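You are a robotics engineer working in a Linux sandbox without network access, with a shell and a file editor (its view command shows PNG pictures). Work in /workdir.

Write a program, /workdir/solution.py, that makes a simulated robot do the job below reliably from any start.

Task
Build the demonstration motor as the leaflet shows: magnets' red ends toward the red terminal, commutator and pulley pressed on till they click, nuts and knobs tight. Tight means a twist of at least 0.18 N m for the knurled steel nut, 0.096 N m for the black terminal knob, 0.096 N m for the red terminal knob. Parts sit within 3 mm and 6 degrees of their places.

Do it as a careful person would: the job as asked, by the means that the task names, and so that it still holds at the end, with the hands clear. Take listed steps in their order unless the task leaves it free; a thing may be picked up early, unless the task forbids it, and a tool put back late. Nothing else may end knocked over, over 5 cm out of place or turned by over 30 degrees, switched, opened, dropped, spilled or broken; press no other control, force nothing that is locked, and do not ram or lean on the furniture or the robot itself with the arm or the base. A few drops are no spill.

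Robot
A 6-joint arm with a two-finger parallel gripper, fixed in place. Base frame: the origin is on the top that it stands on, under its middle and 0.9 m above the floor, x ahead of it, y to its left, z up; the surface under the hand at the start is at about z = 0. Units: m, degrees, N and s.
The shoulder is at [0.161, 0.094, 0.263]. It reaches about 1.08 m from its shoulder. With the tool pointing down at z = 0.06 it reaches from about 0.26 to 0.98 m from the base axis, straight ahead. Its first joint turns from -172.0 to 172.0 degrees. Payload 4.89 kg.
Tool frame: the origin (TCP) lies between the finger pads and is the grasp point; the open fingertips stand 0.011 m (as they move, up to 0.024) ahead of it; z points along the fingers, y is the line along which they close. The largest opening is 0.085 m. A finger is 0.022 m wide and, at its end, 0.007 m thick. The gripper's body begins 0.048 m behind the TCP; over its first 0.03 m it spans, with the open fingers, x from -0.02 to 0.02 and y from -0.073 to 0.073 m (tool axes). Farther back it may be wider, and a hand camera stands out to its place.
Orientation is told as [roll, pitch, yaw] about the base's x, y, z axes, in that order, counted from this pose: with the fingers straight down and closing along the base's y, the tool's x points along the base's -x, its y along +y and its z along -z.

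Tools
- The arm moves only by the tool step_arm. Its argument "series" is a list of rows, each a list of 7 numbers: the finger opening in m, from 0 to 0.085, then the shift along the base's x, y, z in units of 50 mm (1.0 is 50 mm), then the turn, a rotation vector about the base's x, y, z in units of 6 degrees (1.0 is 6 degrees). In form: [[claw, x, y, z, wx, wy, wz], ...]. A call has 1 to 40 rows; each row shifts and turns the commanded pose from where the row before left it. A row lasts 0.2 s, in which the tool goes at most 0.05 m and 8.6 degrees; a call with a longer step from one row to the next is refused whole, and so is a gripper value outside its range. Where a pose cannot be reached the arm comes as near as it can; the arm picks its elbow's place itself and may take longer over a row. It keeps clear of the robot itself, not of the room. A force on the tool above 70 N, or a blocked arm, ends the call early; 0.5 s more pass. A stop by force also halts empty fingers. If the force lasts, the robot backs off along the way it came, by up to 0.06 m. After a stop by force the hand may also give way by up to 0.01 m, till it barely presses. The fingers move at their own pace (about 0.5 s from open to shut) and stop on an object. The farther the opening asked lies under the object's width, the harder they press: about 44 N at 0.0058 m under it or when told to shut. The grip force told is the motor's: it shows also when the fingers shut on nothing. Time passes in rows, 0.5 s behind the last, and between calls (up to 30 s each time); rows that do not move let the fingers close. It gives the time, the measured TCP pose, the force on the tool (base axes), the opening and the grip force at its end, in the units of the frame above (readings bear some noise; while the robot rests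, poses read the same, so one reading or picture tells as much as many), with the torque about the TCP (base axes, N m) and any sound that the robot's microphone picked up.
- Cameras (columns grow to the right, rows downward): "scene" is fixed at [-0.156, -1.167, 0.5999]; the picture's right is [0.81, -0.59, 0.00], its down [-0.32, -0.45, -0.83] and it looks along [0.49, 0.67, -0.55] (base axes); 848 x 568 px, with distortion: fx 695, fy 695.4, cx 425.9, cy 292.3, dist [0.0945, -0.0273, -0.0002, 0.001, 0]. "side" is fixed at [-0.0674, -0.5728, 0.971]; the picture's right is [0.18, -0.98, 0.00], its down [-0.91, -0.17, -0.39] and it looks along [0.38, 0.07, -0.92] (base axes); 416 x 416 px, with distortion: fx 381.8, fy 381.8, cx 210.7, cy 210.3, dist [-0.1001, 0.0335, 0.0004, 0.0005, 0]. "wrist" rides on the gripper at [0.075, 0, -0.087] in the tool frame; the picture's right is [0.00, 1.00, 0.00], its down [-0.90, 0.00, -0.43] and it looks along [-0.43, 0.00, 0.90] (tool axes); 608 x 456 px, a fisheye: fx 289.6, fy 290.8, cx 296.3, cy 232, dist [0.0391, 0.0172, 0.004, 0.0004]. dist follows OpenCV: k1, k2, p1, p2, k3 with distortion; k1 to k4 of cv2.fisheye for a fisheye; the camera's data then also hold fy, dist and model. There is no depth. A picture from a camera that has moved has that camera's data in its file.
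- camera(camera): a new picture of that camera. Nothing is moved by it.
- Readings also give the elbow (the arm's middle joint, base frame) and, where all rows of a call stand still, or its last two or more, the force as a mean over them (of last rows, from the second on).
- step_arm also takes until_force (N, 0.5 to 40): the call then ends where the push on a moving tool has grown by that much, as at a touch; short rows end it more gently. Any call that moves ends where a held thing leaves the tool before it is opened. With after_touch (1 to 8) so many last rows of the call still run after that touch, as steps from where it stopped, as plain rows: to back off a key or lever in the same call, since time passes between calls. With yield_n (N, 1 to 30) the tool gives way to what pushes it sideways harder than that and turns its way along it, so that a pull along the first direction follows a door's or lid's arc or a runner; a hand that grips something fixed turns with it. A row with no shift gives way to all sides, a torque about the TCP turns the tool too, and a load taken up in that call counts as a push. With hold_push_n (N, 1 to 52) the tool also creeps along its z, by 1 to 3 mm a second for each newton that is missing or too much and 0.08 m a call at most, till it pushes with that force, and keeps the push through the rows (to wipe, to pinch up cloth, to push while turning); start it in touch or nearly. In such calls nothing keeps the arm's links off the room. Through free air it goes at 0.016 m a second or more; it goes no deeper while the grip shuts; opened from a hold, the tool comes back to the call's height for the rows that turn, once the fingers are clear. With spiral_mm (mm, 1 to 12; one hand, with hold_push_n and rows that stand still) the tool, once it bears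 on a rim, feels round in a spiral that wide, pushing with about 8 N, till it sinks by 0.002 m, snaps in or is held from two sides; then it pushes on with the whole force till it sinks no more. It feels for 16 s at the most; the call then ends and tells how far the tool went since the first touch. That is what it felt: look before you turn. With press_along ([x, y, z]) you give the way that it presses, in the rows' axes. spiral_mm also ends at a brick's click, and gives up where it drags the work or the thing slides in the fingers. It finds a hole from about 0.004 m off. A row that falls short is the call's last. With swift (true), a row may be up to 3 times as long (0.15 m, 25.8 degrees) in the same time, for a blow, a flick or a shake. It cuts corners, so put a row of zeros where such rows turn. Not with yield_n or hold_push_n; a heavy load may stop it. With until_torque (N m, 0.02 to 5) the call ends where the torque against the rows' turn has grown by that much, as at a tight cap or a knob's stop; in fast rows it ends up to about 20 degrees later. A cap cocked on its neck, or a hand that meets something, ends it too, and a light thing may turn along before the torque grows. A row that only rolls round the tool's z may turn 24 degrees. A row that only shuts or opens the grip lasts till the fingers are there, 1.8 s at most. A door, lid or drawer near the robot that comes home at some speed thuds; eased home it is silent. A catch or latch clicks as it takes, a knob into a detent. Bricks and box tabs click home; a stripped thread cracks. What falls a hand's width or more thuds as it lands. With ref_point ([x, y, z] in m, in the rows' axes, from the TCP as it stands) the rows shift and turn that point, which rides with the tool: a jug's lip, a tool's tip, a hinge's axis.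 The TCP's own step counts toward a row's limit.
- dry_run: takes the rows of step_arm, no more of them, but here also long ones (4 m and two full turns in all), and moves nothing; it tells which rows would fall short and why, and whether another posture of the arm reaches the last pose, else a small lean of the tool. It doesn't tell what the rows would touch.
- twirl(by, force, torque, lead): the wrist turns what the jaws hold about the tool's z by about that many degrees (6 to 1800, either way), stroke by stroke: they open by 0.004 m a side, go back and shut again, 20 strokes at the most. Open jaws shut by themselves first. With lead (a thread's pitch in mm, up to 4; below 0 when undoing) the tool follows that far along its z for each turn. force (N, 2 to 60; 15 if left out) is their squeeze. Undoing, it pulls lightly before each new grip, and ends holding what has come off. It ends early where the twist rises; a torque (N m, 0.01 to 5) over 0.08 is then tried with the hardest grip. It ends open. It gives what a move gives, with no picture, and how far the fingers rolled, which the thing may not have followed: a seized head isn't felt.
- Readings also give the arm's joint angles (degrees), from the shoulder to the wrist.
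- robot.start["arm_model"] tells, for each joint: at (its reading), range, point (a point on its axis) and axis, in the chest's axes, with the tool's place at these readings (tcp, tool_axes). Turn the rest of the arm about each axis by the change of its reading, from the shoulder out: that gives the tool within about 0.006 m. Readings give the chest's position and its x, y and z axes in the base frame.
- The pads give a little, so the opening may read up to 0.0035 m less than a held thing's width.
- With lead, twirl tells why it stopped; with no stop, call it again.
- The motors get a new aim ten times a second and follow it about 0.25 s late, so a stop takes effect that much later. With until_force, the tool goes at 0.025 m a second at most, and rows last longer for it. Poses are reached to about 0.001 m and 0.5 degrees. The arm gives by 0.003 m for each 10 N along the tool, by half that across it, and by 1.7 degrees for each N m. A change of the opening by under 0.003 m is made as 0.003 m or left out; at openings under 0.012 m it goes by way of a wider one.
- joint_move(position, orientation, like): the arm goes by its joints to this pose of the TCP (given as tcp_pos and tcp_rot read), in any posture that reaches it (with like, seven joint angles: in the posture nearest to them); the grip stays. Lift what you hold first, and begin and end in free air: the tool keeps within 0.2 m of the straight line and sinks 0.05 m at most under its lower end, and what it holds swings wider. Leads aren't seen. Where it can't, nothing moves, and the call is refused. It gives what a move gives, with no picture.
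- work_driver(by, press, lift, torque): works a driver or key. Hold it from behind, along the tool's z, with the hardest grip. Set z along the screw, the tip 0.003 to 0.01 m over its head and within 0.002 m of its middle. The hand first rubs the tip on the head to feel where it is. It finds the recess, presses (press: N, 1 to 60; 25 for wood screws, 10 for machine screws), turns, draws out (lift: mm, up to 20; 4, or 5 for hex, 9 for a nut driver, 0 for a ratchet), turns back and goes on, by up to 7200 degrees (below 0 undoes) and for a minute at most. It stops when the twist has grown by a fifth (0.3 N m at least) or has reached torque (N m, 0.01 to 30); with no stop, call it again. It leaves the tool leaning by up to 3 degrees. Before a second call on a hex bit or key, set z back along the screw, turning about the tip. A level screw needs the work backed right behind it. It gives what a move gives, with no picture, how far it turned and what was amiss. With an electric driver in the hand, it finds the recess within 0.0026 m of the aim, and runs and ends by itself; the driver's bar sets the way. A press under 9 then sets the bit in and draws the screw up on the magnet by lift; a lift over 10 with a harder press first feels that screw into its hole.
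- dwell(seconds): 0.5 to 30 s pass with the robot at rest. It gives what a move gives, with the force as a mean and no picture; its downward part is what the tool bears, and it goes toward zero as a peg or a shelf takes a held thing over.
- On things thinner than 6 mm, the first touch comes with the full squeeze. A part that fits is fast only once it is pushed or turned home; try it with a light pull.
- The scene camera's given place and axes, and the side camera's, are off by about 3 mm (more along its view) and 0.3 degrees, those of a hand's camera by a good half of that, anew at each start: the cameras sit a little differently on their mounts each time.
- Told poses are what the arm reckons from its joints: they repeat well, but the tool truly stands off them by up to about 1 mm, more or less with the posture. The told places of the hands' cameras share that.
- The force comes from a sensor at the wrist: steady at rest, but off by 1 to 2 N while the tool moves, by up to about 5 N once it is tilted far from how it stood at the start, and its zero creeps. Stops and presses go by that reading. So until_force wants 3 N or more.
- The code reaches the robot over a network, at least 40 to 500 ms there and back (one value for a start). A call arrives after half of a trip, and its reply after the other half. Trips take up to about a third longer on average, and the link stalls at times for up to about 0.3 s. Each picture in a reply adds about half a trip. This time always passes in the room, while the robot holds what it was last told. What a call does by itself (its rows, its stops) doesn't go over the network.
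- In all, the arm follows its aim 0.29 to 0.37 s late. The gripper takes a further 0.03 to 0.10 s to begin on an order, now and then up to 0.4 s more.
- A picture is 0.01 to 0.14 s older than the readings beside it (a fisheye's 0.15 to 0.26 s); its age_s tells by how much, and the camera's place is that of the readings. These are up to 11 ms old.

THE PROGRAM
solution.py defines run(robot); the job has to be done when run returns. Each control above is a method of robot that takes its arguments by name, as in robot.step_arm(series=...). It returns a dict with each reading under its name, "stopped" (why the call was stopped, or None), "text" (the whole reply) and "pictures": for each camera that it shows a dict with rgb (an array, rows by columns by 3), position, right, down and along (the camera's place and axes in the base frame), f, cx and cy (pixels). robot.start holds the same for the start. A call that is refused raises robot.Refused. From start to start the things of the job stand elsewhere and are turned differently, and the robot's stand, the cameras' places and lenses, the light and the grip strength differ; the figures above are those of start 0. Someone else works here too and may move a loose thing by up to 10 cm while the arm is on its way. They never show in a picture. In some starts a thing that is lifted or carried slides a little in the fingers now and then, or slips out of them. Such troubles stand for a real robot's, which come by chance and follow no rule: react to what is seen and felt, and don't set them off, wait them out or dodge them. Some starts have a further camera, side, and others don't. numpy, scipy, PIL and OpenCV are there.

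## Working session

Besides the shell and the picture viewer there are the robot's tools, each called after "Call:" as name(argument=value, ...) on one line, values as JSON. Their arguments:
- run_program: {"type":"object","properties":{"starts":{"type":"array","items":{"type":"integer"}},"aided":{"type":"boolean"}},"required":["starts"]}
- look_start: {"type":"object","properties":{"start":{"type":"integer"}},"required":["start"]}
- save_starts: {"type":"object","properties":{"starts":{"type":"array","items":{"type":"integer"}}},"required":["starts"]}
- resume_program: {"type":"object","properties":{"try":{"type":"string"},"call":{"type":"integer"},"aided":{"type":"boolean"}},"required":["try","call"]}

Start 0 reads:
time: 0.0
tcp_pos: [0.4311, -0.2038, 0.2676]
tcp_rot: [0.0, 0.0, 0.0]
force: [0.0, 0.0, 0.0]
torque: [0.0, 0.0, 0.0]
width: 0.0851
grasp_force: 0.0
joint angles: [-47.2, -6.6, 0.0, 123.2, 116.6, 90.0, -47.2]
elbow: [0.032, 0.0411, 0.6851]
chest position: [0.0001, 0.0001, 0.2629]
chest axes: [[1.0, 0.0, 0.0], [0.0, 1.0, 0.0], [0.0, 0.0, 1.0]]
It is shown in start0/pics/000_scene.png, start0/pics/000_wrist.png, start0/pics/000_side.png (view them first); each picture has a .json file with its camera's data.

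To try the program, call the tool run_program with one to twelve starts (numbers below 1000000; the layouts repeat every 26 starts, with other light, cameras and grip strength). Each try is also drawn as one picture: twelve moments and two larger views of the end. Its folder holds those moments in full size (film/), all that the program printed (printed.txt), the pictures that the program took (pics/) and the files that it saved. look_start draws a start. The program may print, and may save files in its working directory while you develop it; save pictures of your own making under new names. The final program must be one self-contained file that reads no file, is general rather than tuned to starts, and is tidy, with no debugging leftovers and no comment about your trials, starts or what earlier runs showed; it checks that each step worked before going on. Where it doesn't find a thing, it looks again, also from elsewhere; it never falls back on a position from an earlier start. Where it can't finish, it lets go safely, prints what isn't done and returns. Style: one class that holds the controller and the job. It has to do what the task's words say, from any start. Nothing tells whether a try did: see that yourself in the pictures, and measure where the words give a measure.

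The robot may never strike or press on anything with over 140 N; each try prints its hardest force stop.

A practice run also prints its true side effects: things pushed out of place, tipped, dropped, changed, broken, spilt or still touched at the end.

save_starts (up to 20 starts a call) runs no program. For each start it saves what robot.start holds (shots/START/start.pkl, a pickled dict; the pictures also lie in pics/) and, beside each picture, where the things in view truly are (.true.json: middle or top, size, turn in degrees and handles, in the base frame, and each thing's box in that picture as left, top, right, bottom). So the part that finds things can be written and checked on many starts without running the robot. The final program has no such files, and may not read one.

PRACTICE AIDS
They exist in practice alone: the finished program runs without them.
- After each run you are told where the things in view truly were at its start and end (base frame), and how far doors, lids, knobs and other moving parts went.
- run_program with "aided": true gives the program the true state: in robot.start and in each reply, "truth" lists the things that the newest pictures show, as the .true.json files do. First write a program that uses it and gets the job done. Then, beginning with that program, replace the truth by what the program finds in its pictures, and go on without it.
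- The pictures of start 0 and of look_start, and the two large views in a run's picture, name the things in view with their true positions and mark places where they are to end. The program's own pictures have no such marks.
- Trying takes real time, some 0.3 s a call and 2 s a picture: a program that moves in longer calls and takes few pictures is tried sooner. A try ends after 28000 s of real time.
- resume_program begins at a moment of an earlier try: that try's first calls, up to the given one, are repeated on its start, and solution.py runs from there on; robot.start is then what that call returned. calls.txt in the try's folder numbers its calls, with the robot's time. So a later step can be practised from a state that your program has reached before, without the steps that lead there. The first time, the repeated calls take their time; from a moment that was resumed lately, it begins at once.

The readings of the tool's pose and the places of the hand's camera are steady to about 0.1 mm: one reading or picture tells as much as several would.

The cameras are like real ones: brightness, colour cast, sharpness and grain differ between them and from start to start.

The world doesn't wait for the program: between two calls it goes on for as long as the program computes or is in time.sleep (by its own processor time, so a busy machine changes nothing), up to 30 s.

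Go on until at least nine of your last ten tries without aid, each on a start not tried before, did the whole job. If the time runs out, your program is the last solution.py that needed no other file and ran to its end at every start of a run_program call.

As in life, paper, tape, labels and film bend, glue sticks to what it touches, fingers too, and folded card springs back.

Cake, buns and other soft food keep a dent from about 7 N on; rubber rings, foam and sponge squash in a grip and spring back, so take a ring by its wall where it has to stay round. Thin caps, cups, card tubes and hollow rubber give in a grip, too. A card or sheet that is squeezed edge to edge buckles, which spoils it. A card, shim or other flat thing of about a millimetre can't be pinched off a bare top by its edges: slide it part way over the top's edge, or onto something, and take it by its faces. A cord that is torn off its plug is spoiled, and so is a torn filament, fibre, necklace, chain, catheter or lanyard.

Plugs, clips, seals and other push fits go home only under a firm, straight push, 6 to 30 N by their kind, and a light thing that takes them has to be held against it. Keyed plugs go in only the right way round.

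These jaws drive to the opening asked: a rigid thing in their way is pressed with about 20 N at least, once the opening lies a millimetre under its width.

```bash
cd /workdir; ls -laR . | head -50; nproc; free -g; python3 -c "import cv2, scipy, numpy; print(cv2.__version__, scipy.__version__, numpy.__version__)"; for f in start0/pics/*.json; do echo $f; cat $f; echo; done
```

```text
.:
total 16
drwxr-xr-x  4 agent agent 4096 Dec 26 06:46 .
drwxr-xr-x 22 root  root  4096 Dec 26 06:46 ..
drwxr-xr-x  2 agent agent 4096 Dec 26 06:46 pics
drwxr-xr-x  3 agent agent 4096 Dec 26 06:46 start0

./pics:
total 8
drwxr-xr-x 2 agent agent 4096 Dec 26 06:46 .
drwxr-xr-x 4 agent agent 4096 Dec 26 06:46 ..

./start0:
total 12
drwxr-xr-x 3 agent agent 4096 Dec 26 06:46 .
drwxr-xr-x 4 agent agent 4096 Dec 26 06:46 ..
drwxr-xr-x 2 agent agent 4096 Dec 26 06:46 pics

./start0/pics:
total 1356
drwxr-xr-x 2 agent agent   4096 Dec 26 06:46 .
drwxr-xr-x 3 agent agent   4096 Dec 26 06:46 ..
-rw-r--r-- 1 agent agent    275 Jan  1  1970 000_scene.json
-rw-r--r-- 1 agent agent 672174 Jan  1  1970 000_scene.png
-rw-r--r-- 1 agent agent    277 Jan  1  1970 000_side.json
-rw-r--r-- 1 agent agent 244821 Jan  1  1970 000_side.png
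-rw-r--r-- 1 agent agent    272 Jan  1  1970 000_wrist.json
-rw-r--r-- 1 agent agent 442878 Jan  1  1970 000_wrist.png
2
               total        used        free      shared  buff/cache   available
Mem:               3           0           3           0           0           3
Swap:              0           0           0
4.12.0 1.16.1 2.3.5
start0/pics/000_scene.json
{"position": [-0.156, -1.167, 0.5999], "right": [0.8085, -0.5885, 0.0], "down": [-0.3243, -0.4455, -0.8345], "along": [0.4911, 0.6746, -0.551], "f": 695.0, "cx": 425.9, "cy": 292.3, "fy": 695.4, "dist": [0.0945, -0.0273, -0.0002, 0.001, 0], "model": "radial", "age_s": 0.103}
start0/pics/000_side.json
{"position": [-0.0674, -0.5728, 0.971], "right": [0.1824, -0.9832, 0.0], "down": [-0.9071, -0.1682, -0.3858], "along": [0.3793, 0.0704, -0.9226], "f": 381.8, "cx": 210.7, "cy": 210.3, "fy": 381.8, "dist": [-0.1001, 0.0335, 0.0004, 0.0005, 0], "model": "radial", "age_s": 0.098}
start0/pics/000_wrist.json
{"position": [0.3555, -0.2036, 0.3543], "right": [0.0014, 1.0, -0.0001], "down": [0.9029, -0.0012, 0.4298], "along": [0.4298, -0.0007, -0.9029], "f": 289.6, "cx": 296.3, "cy": 232.0, "fy": 290.8, "dist": [0.0391, 0.0172, 0.004, 0.0004], "model": "fisheye", "age_s": 0.252}
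```

View /workdir/start0/pics/000_scene.png

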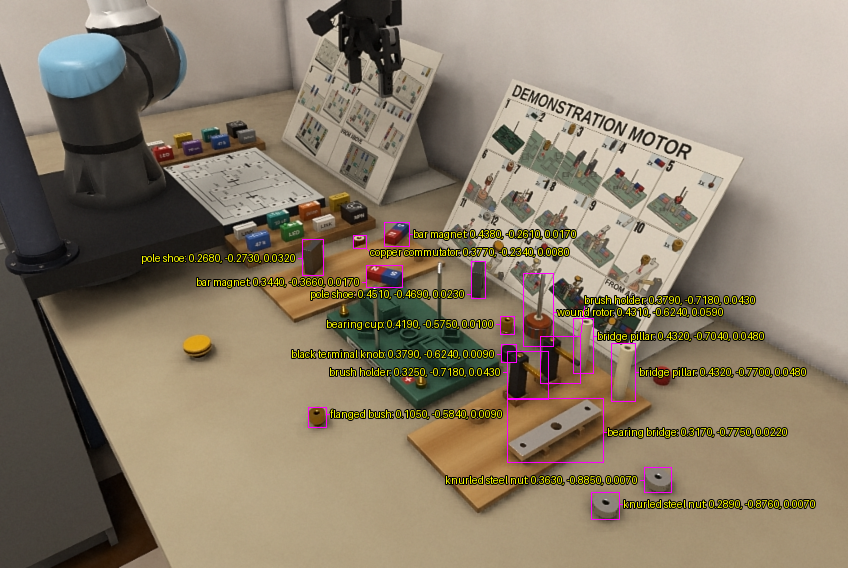

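View /workdir/start0/pics/000_wrist.png

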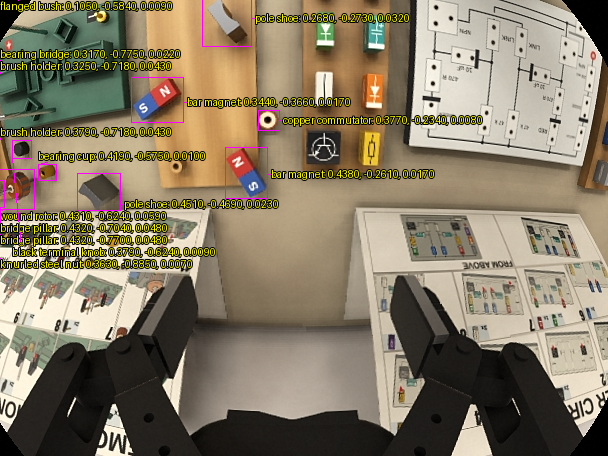

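View /workdir/start0/pics/000_side.png

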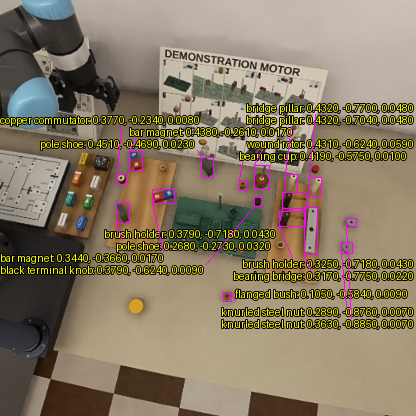

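Call:
save_starts(starts=[0,1,2,3,4,5,6,7,8,9,10,11,12])

```text
shots/0: start.pkl, pics/000_scene.true.json, pics/000_wrist.true.json, pics/000_side.true.json
shots/1: start.pkl, pics/000_scene.true.json, pics/000_wrist.true.json, pics/000_side.true.json
shots/2: start.pkl, pics/000_scene.true.json, pics/000_wrist.true.json, pics/000_side.true.json
shots/3: start.pkl, pics/000_scene.true.json, pics/000_wrist.true.json, pics/000_side.true.json
shots/4: start.pkl, pics/000_scene.true.json, pics/000_wrist.true.json, pics/000_side.true.json
shots/5: start.pkl, pics/000_scene.true.json, pics/000_wrist.true.json, pics/000_side.true.json
shots/6: start.pkl, pics/000_scene.true.json, pics/000_wrist.true.json, pics/000_side.true.json
shots/7: start.pkl, pics/000_scene.true.json, pics/000_wrist.true.json, pics/000_side.true.json
shots/8: start.pkl, pics/000_scene.true.json, pics/000_wrist.true.json, pics/000_side.true.json
shots/9: start.pkl, pics/000_scene.true.json, pics/000_wrist.true.json, pics/000_side.true.json
shots/10: start.pkl, pics/000_scene.true.json, pics/000_wrist.true.json, pics/000_side.true.json
shots/11: start.pkl, pics/000_scene.true.json, pics/000_wrist.true.json, pics/000_side.true.json
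shots/12: start.pkl, pics/000_scene.true.json, pics/000_wrist.true.json, pics/000_side.true.json
```

```bash
cd /workdir; ls -R shots | head -40; cat shots/0/pics/*scene*.true.json
```

```text
shots:
0
1
10
11
12
2
3
4
5
6
7
8
9

shots/0:
pics
start.pkl

shots/0/pics:
000_scene.json
000_scene.png
000_scene.true.json
000_side.json
000_side.png
000_side.true.json
000_wrist.json
000_wrist.png
000_wrist.true.json

shots/1:
pics
start.pkl

shots/1/pics:
000_scene.json
000_scene.png
000_scene.true.json
000_side.json
000_side.png
{"time_s": 0.0, "things": [{"name": "bearing cup", "centre": [0.419, -0.575, 0.01], "size": [0.018, 0.018, 0.02], "yaw": 103.0, "tilt": 0, "foot_top_z": [0.0, 0.02], "box": [500, 316, 514, 334]}, {"name": "wound rotor", "centre": [0.431, -0.624, 0.059], "size": [0.04, 0.04, 0.118], "yaw": 177.0, "tilt": 0, "foot_top_z": [0.0, 0.118], "box": [523, 273, 553, 346]}, {"name": "pole shoe", "centre": [0.451, -0.469, 0.023], "size": [0.016, 0.036, 0.046], "yaw": 133.0, "tilt": 0, "foot_top_z": [0.0, 0.046], "box": [471, 261, 485, 298]}, {"name": "bar magnet", "centre": [0.438, -0.261, 0.017], "size": [0.055, 0.022, 0.016], "yaw": -151.0, "tilt": 0, "foot_top_z": [0.009, 0.025], "box": [384, 222, 409, 246]}, {"name": "brush holder", "centre": [0.379, -0.718, 0.043], "size": [0.054, 0.016, 0.068], "yaw": 90.0, "tilt": 0, "foot_top_z": [0.009, 0.077], "box": [540, 336, 580, 383]}, {"name": "bridge pillar", "centre": [0.432, -0.704, 0.048], "size": [0.016, 0.015, 0.078], "yaw": -90.0, "tilt": 0, "foot_top_z": [0.009, 0.087], "box": [573, 318, 593, 373]}, {"name": "pole shoe", "centre": [0.268, -0.273, 0.032], "size": [0.016, 0.036, 0.046], "yaw": -56.0, "tilt": 0, "foot_top_z": [0.009, 0.055], "box": [302, 239, 323, 275]}, {"name": "bar magnet", "centre": [0.344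, -0.366, 0.017], "size": [0.055, 0.022, 0.016], "yaw": 119.0, "tilt": 0, "foot_top_z": [0.009, 0.025], "box": [366, 265, 402, 287]}, {"name": "brush holder", "centre": [0.325, -0.718, 0.043], "size": [0.054, 0.016, 0.068], "yaw": 90.0, "tilt": 0, "foot_top_z": [0.009, 0.077], "box": [507, 351, 548, 399]}, {"name": "bridge pillar", "centre": [0.432, -0.77, 0.048], "size": [0.016, 0.015, 0.078], "yaw": -90.0, "tilt": 0, "foot_top_z": [0.009, 0.087], "box": [611, 343, 635, 401]}, {"name": "bearing bridge", "centre": [0.317, -0.775, 0.022], "size": [0.024, 0.128, 0.008], "yaw": -90.0, "tilt": 0, "foot_top_z": [0.018, 0.026], "box": [507, 398, 603, 462]}, {"name": "flanged bush", "centre": [0.105, -0.584, 0.009], "size": [0.02, 0.019, 0.018], "yaw": -44.0, "tilt": 0, "foot_top_z": [0.0, 0.018], "box": [308, 407, 326, 427]}, {"name": "copper commutator", "centre": [0.377, -0.234, 0.008], "size": [0.022, 0.021, 0.016], "yaw": -118.0, "tilt": 0, "foot_top_z": [0.0, 0.016], "box": [353, 235, 366, 248]}, {"name": "knurled steel nut", "centre": [0.289, -0.876, 0.007], "size": [0.026, 0.025, 0.013], "yaw": -49.0, "tilt": 0, "foot_top_z": [0.0, 0.013], "box": [591, 492, 619, 519]}, {"name": "black terminal knob", "centre": [0.379, -0.624, 0.009], "size": [0.02, 0.02, 0.017], "yaw": -27.0, "tilt": 0, "foot_top_z": [0.0, 0.017], "box": [501, 344, 516, 362]}, {"name": "knurled steel nut", "centre": [0.363, -0.885, 0.007], "size": [0.026, 0.025, 0.013], "yaw": -80.0, "tilt": 0, "foot_top_z": [0.0, 0.013], "box": [644, 467, 671, 492]}]}
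```

Call:
save_starts(starts=[13,14,15,16,17,18,19,20,21,22,23,24,25])

```text
shots/13: start.pkl, pics/000_scene.true.json, pics/000_wrist.true.json, pics/000_side.true.json
shots/14: start.pkl, pics/000_scene.true.json, pics/000_wrist.true.json, pics/000_side.true.json
shots/15: start.pkl, pics/000_scene.true.json, pics/000_wrist.true.json, pics/000_side.true.json
shots/16: start.pkl, pics/000_scene.true.json, pics/000_wrist.true.json, pics/000_side.true.json
shots/17: start.pkl, pics/000_scene.true.json, pics/000_wrist.true.json, pics/000_side.true.json
shots/18: start.pkl, pics/000_scene.true.json, pics/000_wrist.true.json, pics/000_side.true.json
shots/19: start.pkl, pics/000_scene.true.json, pics/000_wrist.true.json, pics/000_side.true.json
shots/20: start.pkl, pics/000_scene.true.json, pics/000_wrist.true.json, pics/000_side.true.json
shots/21: start.pkl, pics/000_scene.true.json, pics/000_wrist.true.json, pics/000_side.true.json
shots/22: start.pkl, pics/000_scene.true.json, pics/000_wrist.true.json, pics/000_side.true.json
shots/23: start.pkl, pics/000_scene.true.json, pics/000_wrist.true.json, pics/000_side.true.json
shots/24: start.pkl, pics/000_scene.true.json, pics/000_wrist.true.json, pics/000_side.true.json
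shots/25: start.pkl, pics/000_scene.true.json, pics/000_wrist.true.json, pics/000_side.true.json
```

```bash
cd /workdir; python3 - <<'E'
import pickle, json, numpy as np
s=pickle.load(open('shots/0/start.pkl','rb'))
for k,v in s.items():
    if k=='pictures':
        for c,p in v.items(): print(c,{a:(b if a!='rgb' else b.shape) for a,b in p.items()})
    else: print(k,v)
from PIL import Image
im=Image.open('shots/0/pics/000_scene.png'); 
im.crop((420,60,760,380)).resize((1360,1280),Image.LANCZOS).save('/tmp/leaf.png')
im.crop((240,200,700,540)).resize((1380,1020),Image.LANCZOS).save('/tmp/parts.png')
E
```

```text
stopped None
text time: 0.0
tcp_pos: [0.4311, -0.2038, 0.2676]
tcp_rot: [0.0, 0.0, 0.0]
force: [0.0, 0.0, 0.0]
torque: [0.0, 0.0, 0.0]
width: 0.0851
grasp_force: 0.0
joint angles: [-47.2, -6.6, 0.0, 123.2, 116.6, 90.0, -47.2]
elbow: [0.032, 0.0411, 0.6851]
chest position: [0.0001, 0.0001, 0.2629]
chest axes: [[1.0, 0.0, 0.0], [0.0, 1.0, 0.0], [0.0, 0.0, 1.0]]
time 0.0
tcp_pos [0.4311, -0.2038, 0.2676]
tcp_rot [0.0, 0.0, 0.0]
force [0.0, 0.0, 0.0]
torque [0.0, 0.0, 0.0]
width 0.0851
grasp_force 0.0
joint angles [-47.2, -6.6, 0.0, 123.2, 116.6, 90.0, -47.2]
elbow [0.032, 0.0411, 0.6851]
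chest position [0.0001, 0.0001, 0.2629]
chest axes [[1.0, 0.0, 0.0], [0.0, 1.0, 0.0], [0.0, 0.0, 1.0]]
scene {'position': array([-0.156 , -1.167 ,  0.5999]), 'right': array([ 0.8085, -0.5885,  0.    ]), 'down': array([-0.3243, -0.4455, -0.8345]), 'along': array([ 0.4911,  0.6746, -0.551 ]), 'f': 695.0, 'cx': 425.9, 'cy': 292.3, 'fy': 695.4, 'dist': array([ 0.0945, -0.0273, -0.0002,  0.001 ,  0.    ]), 'model': 'radial', 'age_s': 0.103, 'rgb': (568, 848, 3)}
wrist {'position': array([ 0.3555, -0.2036,  0.3543]), 'right': array([ 1.4e-03,  1.0e+00, -1.0e-04]), 'down': array([ 0.9029, -0.0012,  0.4298]), 'along': array([ 4.298e-01, -7.000e-04, -9.029e-01]), 'f': 289.6, 'cx': 296.3, 'cy': 232.0, 'fy': 290.8, 'dist': array([0.0391, 0.0172, 0.004 , 0.0004]), 'model': 'fisheye', 'age_s': 0.252, 'rgb': (456, 608, 3)}
side {'position': array([-0.0674, -0.5728,  0.971 ]), 'right': array([ 0.1824, -0.9832,  0.    ]), 'down': array([-0.9071, -0.1682, -0.3858]), 'along': array([ 0.3793,  0.0704, -0.9226]), 'f': 381.8, 'cx': 210.7, 'cy': 210.3, 'fy': 381.8, 'dist': array([-0.1001,  0.0335,  0.0004,  0.0005,  0.    ]), 'model': 'radial', 'age_s': 0.098, 'rgb': (416, 416, 3)}
arm_model {'at': [-47.23, -6.58, 0.0, 123.23, 116.64, 90.01, -47.22], 'range': [[-170.0, 170.0], [-95.0, 112.0], [0.0, 0.0], [2.0, 164.0], [-66.0, 273.0], [-170.0, 170.0], [-175.0, 175.0]], 'point': [[0.06, 0.0, 0.0], [0.1613, 0.0937, 0.0], [0.1613, 0.0937, 0.0], [0.0321, 0.0405, 0.4222], [0.27, -0.2167, 0.2464], [0.3632, -0.1305, 0.2464], [0.4311, -0.2039, 0.1464]], 'axis': [[0.0, 0.0, 1.0], [0.7341, 0.679, 0.0], [0.0, 0.0, 0.0], [0.7341, 0.679, 0.0], [-0.7341, -0.679, 0.0], [-0.679, 0.7341, 0.0], [-0.0001, 0.0, -1.0]], 'slides': [False, False, False, False, False, False, False], 'tcp': [0.4311, -0.2039, 0.0044],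 'tool_axes': [[-1.0, 0.0002, 0.0001], [0.0002, 1.0, 0.0], [-0.0001, 0.0, -1.0]]}
```

View /tmp/leaf.png

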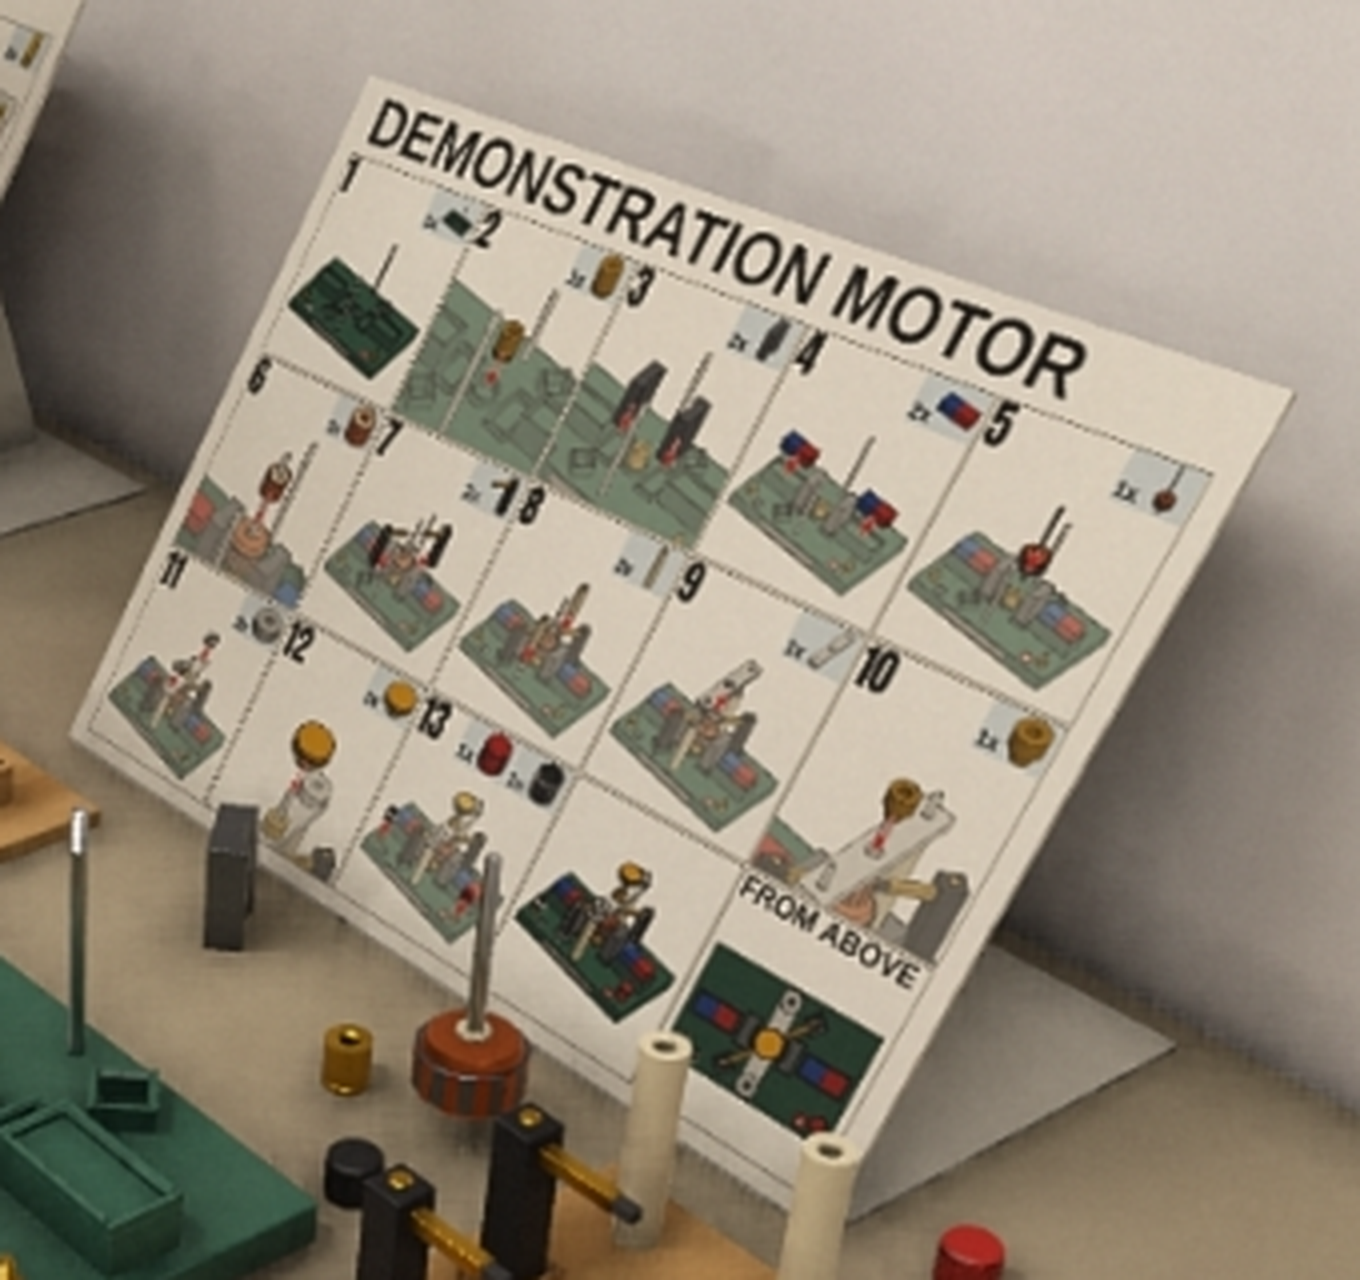

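View /tmp/parts.png

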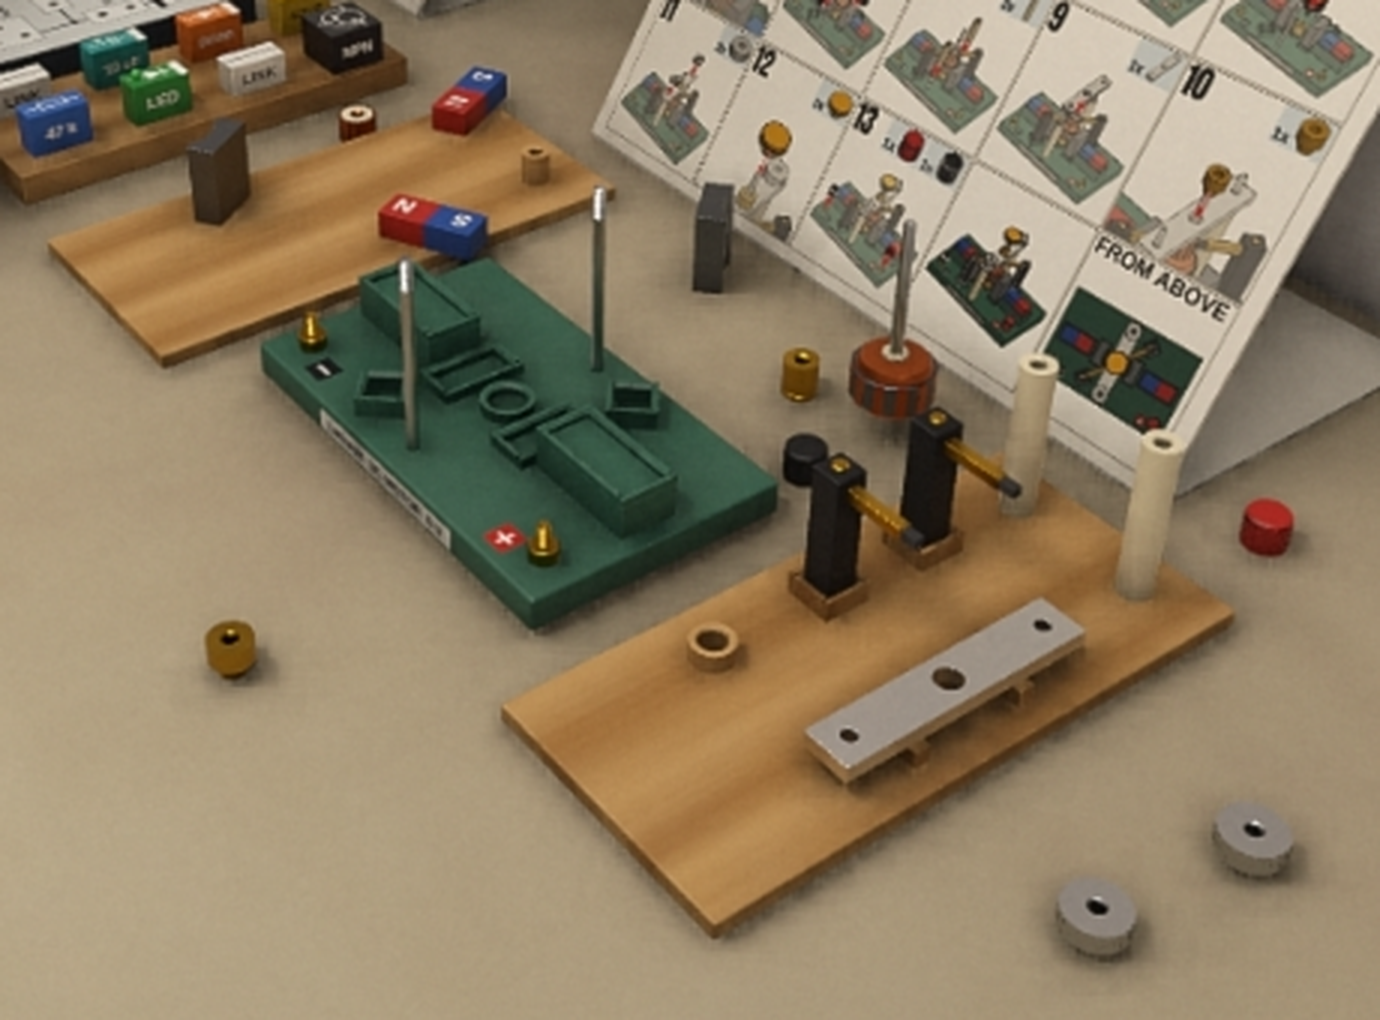

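```bash
cd /workdir; python3 - <<'E'
import pickle, json, numpy as np
from PIL import Image, ImageDraw
for g in range(0,26,6):
    M=Image.new('RGB',(848*2,568*3))
    for i,s in enumerate(range(g,min(g+6,26))):
        im=Image.open(f'shots/{s}/pics/000_scene.png'); 
        ImageDraw.Draw(im).text((5,5),str(s),fill=(255,0,0))
        M.paste(im,((i%2)*848,(i//2)*568))
    M.save(f'/tmp/m{g}.png')
for s in range(26):
    d=pickle.load(open(f'shots/{s}/start.pkl','rb'))
    print(s,d['tcp_pos'],d['tcp_rot'],d['joint angles'],list(d['pictures']),d['pictures']['scene']['position'],d['pictures']['scene']['rgb'].shape,d['pictures']['wrist']['rgb'].shape,d['pictures']['wrist']['f'])
E
```

```text
0 [0.4311, -0.2038, 0.2676] [0.0, 0.0, 0.0] [-47.2, -6.6, 0.0, 123.2, 116.6, 90.0, -47.2] ['scene', 'wrist', 'side'] [-0.156  -1.167   0.5999] (568, 848, 3) (456, 608, 3) 289.6
1 [0.0851, -0.5059, 0.3247] [0.0, 0.0, 0.0] [-102.5, 2.1, 0.0, 105.9, 108.0, 90.0, -102.5] ['scene', 'wrist', 'side'] [-0.274  -1.4047  1.0504] (568, 848, 3) (456, 608, 3) 289.6
2 [-0.0599, 0.4929, 0.309] [0.0, 0.0, 0.0] [88.3, 2.9, 0.0, 107.5, 110.4, 90.0, 88.4] ['scene', 'wrist', 'side'] [1.0541 0.6597 0.7371] (568, 848, 3) (456, 608, 3) 289.6
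3 [0.4958, -0.4007, 0.3227] [0.0, 0.0, 0.0] [-55.7, 13.7, 0.0, 92.8, 106.5, 90.0, -55.7] ['scene', 'wrist', 'side'] [ 0.9333 -0.8358  0.6775] (568, 848, 3) (456, 608, 3) 289.6
4 [0.4761, -0.2784, 0.3478] [0.0, 0.0, 0.0] [-49.3, 0.4, 0.0, 104.1, 104.4, 90.0, -49.3] ['scene', 'wrist', 'side'] [-0.2503 -0.1812  0.8524] (568, 848, 3) (456, 608, 3) 289.6
5 [0.4766, -0.1956, 0.2681] [0.0, 0.0, 0.0] [-42.0, -1.2, 0.0, 118.2, 117.0, 90.0, -42.0] ['scene', 'wrist', 'side'] [-0.0671 -1.256   0.6776] (568, 848, 3) (456, 608, 3) 289.6
6 [0.4482, 0.0301, 0.2526] [0.0, -0.1, 0.0] [-15.7, -10.8, 0.0, 129.1, 118.4, 90.0, -15.7] ['scene', 'wrist', 'side'] [-0.045  -0.3045  0.8234] (568, 848, 3) (456, 608, 3) 289.6
7 [0.5164, -0.2308, 0.3188] [-0.1, 0.0, 0.0] [-41.9, 3.0, 0.0, 105.9, 109.0, 90.1, -42.0] ['scene', 'wrist', 'side'] [-0.2265 -1.2038  0.7733] (568, 848, 3) (456, 608, 3) 289.6
8 [0.1982, -0.5692, 0.2508] [0.0, 0.0, 0.0] [-89.6, 16.5, 0.0, 100.4, 116.9, 90.0, -89.6] ['scene', 'wrist', 'side'] [ 1.008  -1.1564  0.6825] (568, 848, 3) (456, 608, 3) 289.6
9 [0.3288, -0.3499, 0.2784] [0.0, 0.0, 0.0] [-70.2, -4.7, 0.0, 119.8, 115.1, 90.0, -70.1] ['scene', 'wrist', 'side'] [-0.2996 -1.4801  0.9069] (568, 848, 3) (456, 608, 3) 289.6
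10 [0.5057, -0.068, 0.3442] [0.0, 0.0, 0.0] [-26.0, -6.6, 0.0, 111.2, 104.6, 90.0, -26.0] ['scene', 'wrist', 'side'] [ 0.8375 -0.759   0.859 ] (568, 848, 3) (456, 608, 3) 289.6
11 [0.302, -0.5715, 0.3256] [0.0, 0.0, 0.0] [-79.5, 17.4, 0.0, 87.5, 104.9, 90.0, -79.6] ['scene', 'wrist', 'side'] [ 0.6866 -0.889   0.9523] (568, 848, 3) (456, 608, 3) 289.6
12 [-0.0996, -0.7692, 0.2916] [0.0, 0.0, -0.1] [-111.5, 42.1, 0.0, 54.5, 96.6, 90.0, -111.5] ['scene', 'wrist', 'side'] [-0.1272 -1.0962  0.8609] (568, 848, 3) (456, 608, 3) 289.6
13 [-0.1378, -0.7635, 0.3074] [0.0, 0.0, 0.0] [-114.3, 42.3, 0.0, 51.7, 94.0, 90.0, -114.3] ['scene', 'wrist', 'side'] [-0.1331 -1.1356  0.8281] (568, 848, 3) (456, 608, 3) 289.6
14 [0.4245, 0.0832, 0.2851] [0.2, 0.1, -0.1] [-8.3, -15.7, 0.0, 127.4, 111.6, 89.9, -8.2] ['scene', 'wrist', 'side'] [ 0.8032 -1.0193  0.6443] (568, 848, 3) (456, 608, 3) 289.6
15 [0.5134, -0.2783, 0.335] [0.0, 0.1, 0.0] [-46.1, 5.2, 0.0, 100.9, 106.1, 90.0, -46.1] ['scene', 'wrist', 'side'] [ 0.7408 -1.1347  0.7155] (568, 848, 3) (456, 608, 3) 289.6
16 [0.4861, -0.4188, 0.2946] [0.0, 0.0, 0.0] [-57.5, 15.6, 0.0, 94.6, 110.3, 90.0, -57.5] ['scene', 'wrist', 'side'] [-0.0699 -0.1013  0.8136] (568, 848, 3) (456, 608, 3) 289.6
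17 [0.4511, -0.2419, 0.2642] [0.1, 0.0, 0.0] [-48.7, -0.9, 0.0, 118.5, 117.5, 90.0, -48.6] ['scene', 'wrist', 'side'] [0.0248 0.1724 0.6031] (568, 848, 3) (456, 608, 3) 289.6
18 [-0.0132, -0.5601, 0.331] [0.0, 0.0, 0.0] [-111.2, 9.8, 0.0, 96.3, 106.1, 90.0, -111.2] ['scene', 'wrist', 'side'] [-0.1181 -1.1238  0.9294] (568, 848, 3) (456, 608, 3) 289.6
19 [0.3921, -0.454, 0.3371] [0.0, 0.0, 0.1] [-67.6, 9.2, 0.0, 96.1, 105.3, 90.1, -67.6] ['scene', 'wrist', 'side'] [ 0.8414 -0.9791  0.8781] (568, 848, 3) (456, 608, 3) 289.6
20 [0.3074, -0.3493, 0.286] [0.0, 0.0, 0.1] [-72.9, -7.1, 0.0, 120.7, 113.5, 90.0, -73.0] ['scene', 'wrist', 'side'] [ 0.7925 -0.7907  0.8531] (568, 848, 3) (456, 608, 3) 289.6
21 [0.2051, -0.528, 0.3191] [0.0, 0.0, 0.0] [-88.8, 7.9, 0.0, 100.3, 108.3, 90.0, -88.8] ['scene', 'wrist', 'side'] [-0.0655 -1.2877  0.6586] (568, 848, 3) (456, 608, 3) 289.6
22 [0.6175, 0.0486, 0.3382] [0.0, 0.0, 0.0] [-8.9, 8.8, 0.0, 96.4, 105.2, 90.0, -8.9] ['scene', 'wrist', 'side'] [ 0.9039 -0.9187  0.8912] (568, 848, 3) (456, 608, 3) 289.6
23 [0.0415, -0.5716, 0.2884] [0.0, 0.0, -0.1] [-105.4, 12.6, 0.0, 99.5, 112.1, 90.0, -105.3] ['scene', 'wrist', 'side'] [-0.2497 -1.0493  0.8633] (568, 848, 3) (456, 608, 3) 289.6
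24 [0.5333, -0.2707, 0.2598] [0.0, 0.0, 0.0] [-44.0, 10.8, 0.0, 106.3, 117.1, 90.0, -44.0] ['scene', 'wrist', 'side'] [ 0.8825 -1.0082  0.8954] (568, 848, 3) (456, 608, 3) 289.6
25 [0.0959, -0.4282, 0.2479] [0.0, 0.0, -0.1] [-103.4, -4.2, 0.0, 124.3, 120.2, 90.0, -103.3] ['scene', 'wrist', 'side'] [-0.2439 -1.2185  0.8373] (568, 848, 3) (456, 608, 3) 289.6
```

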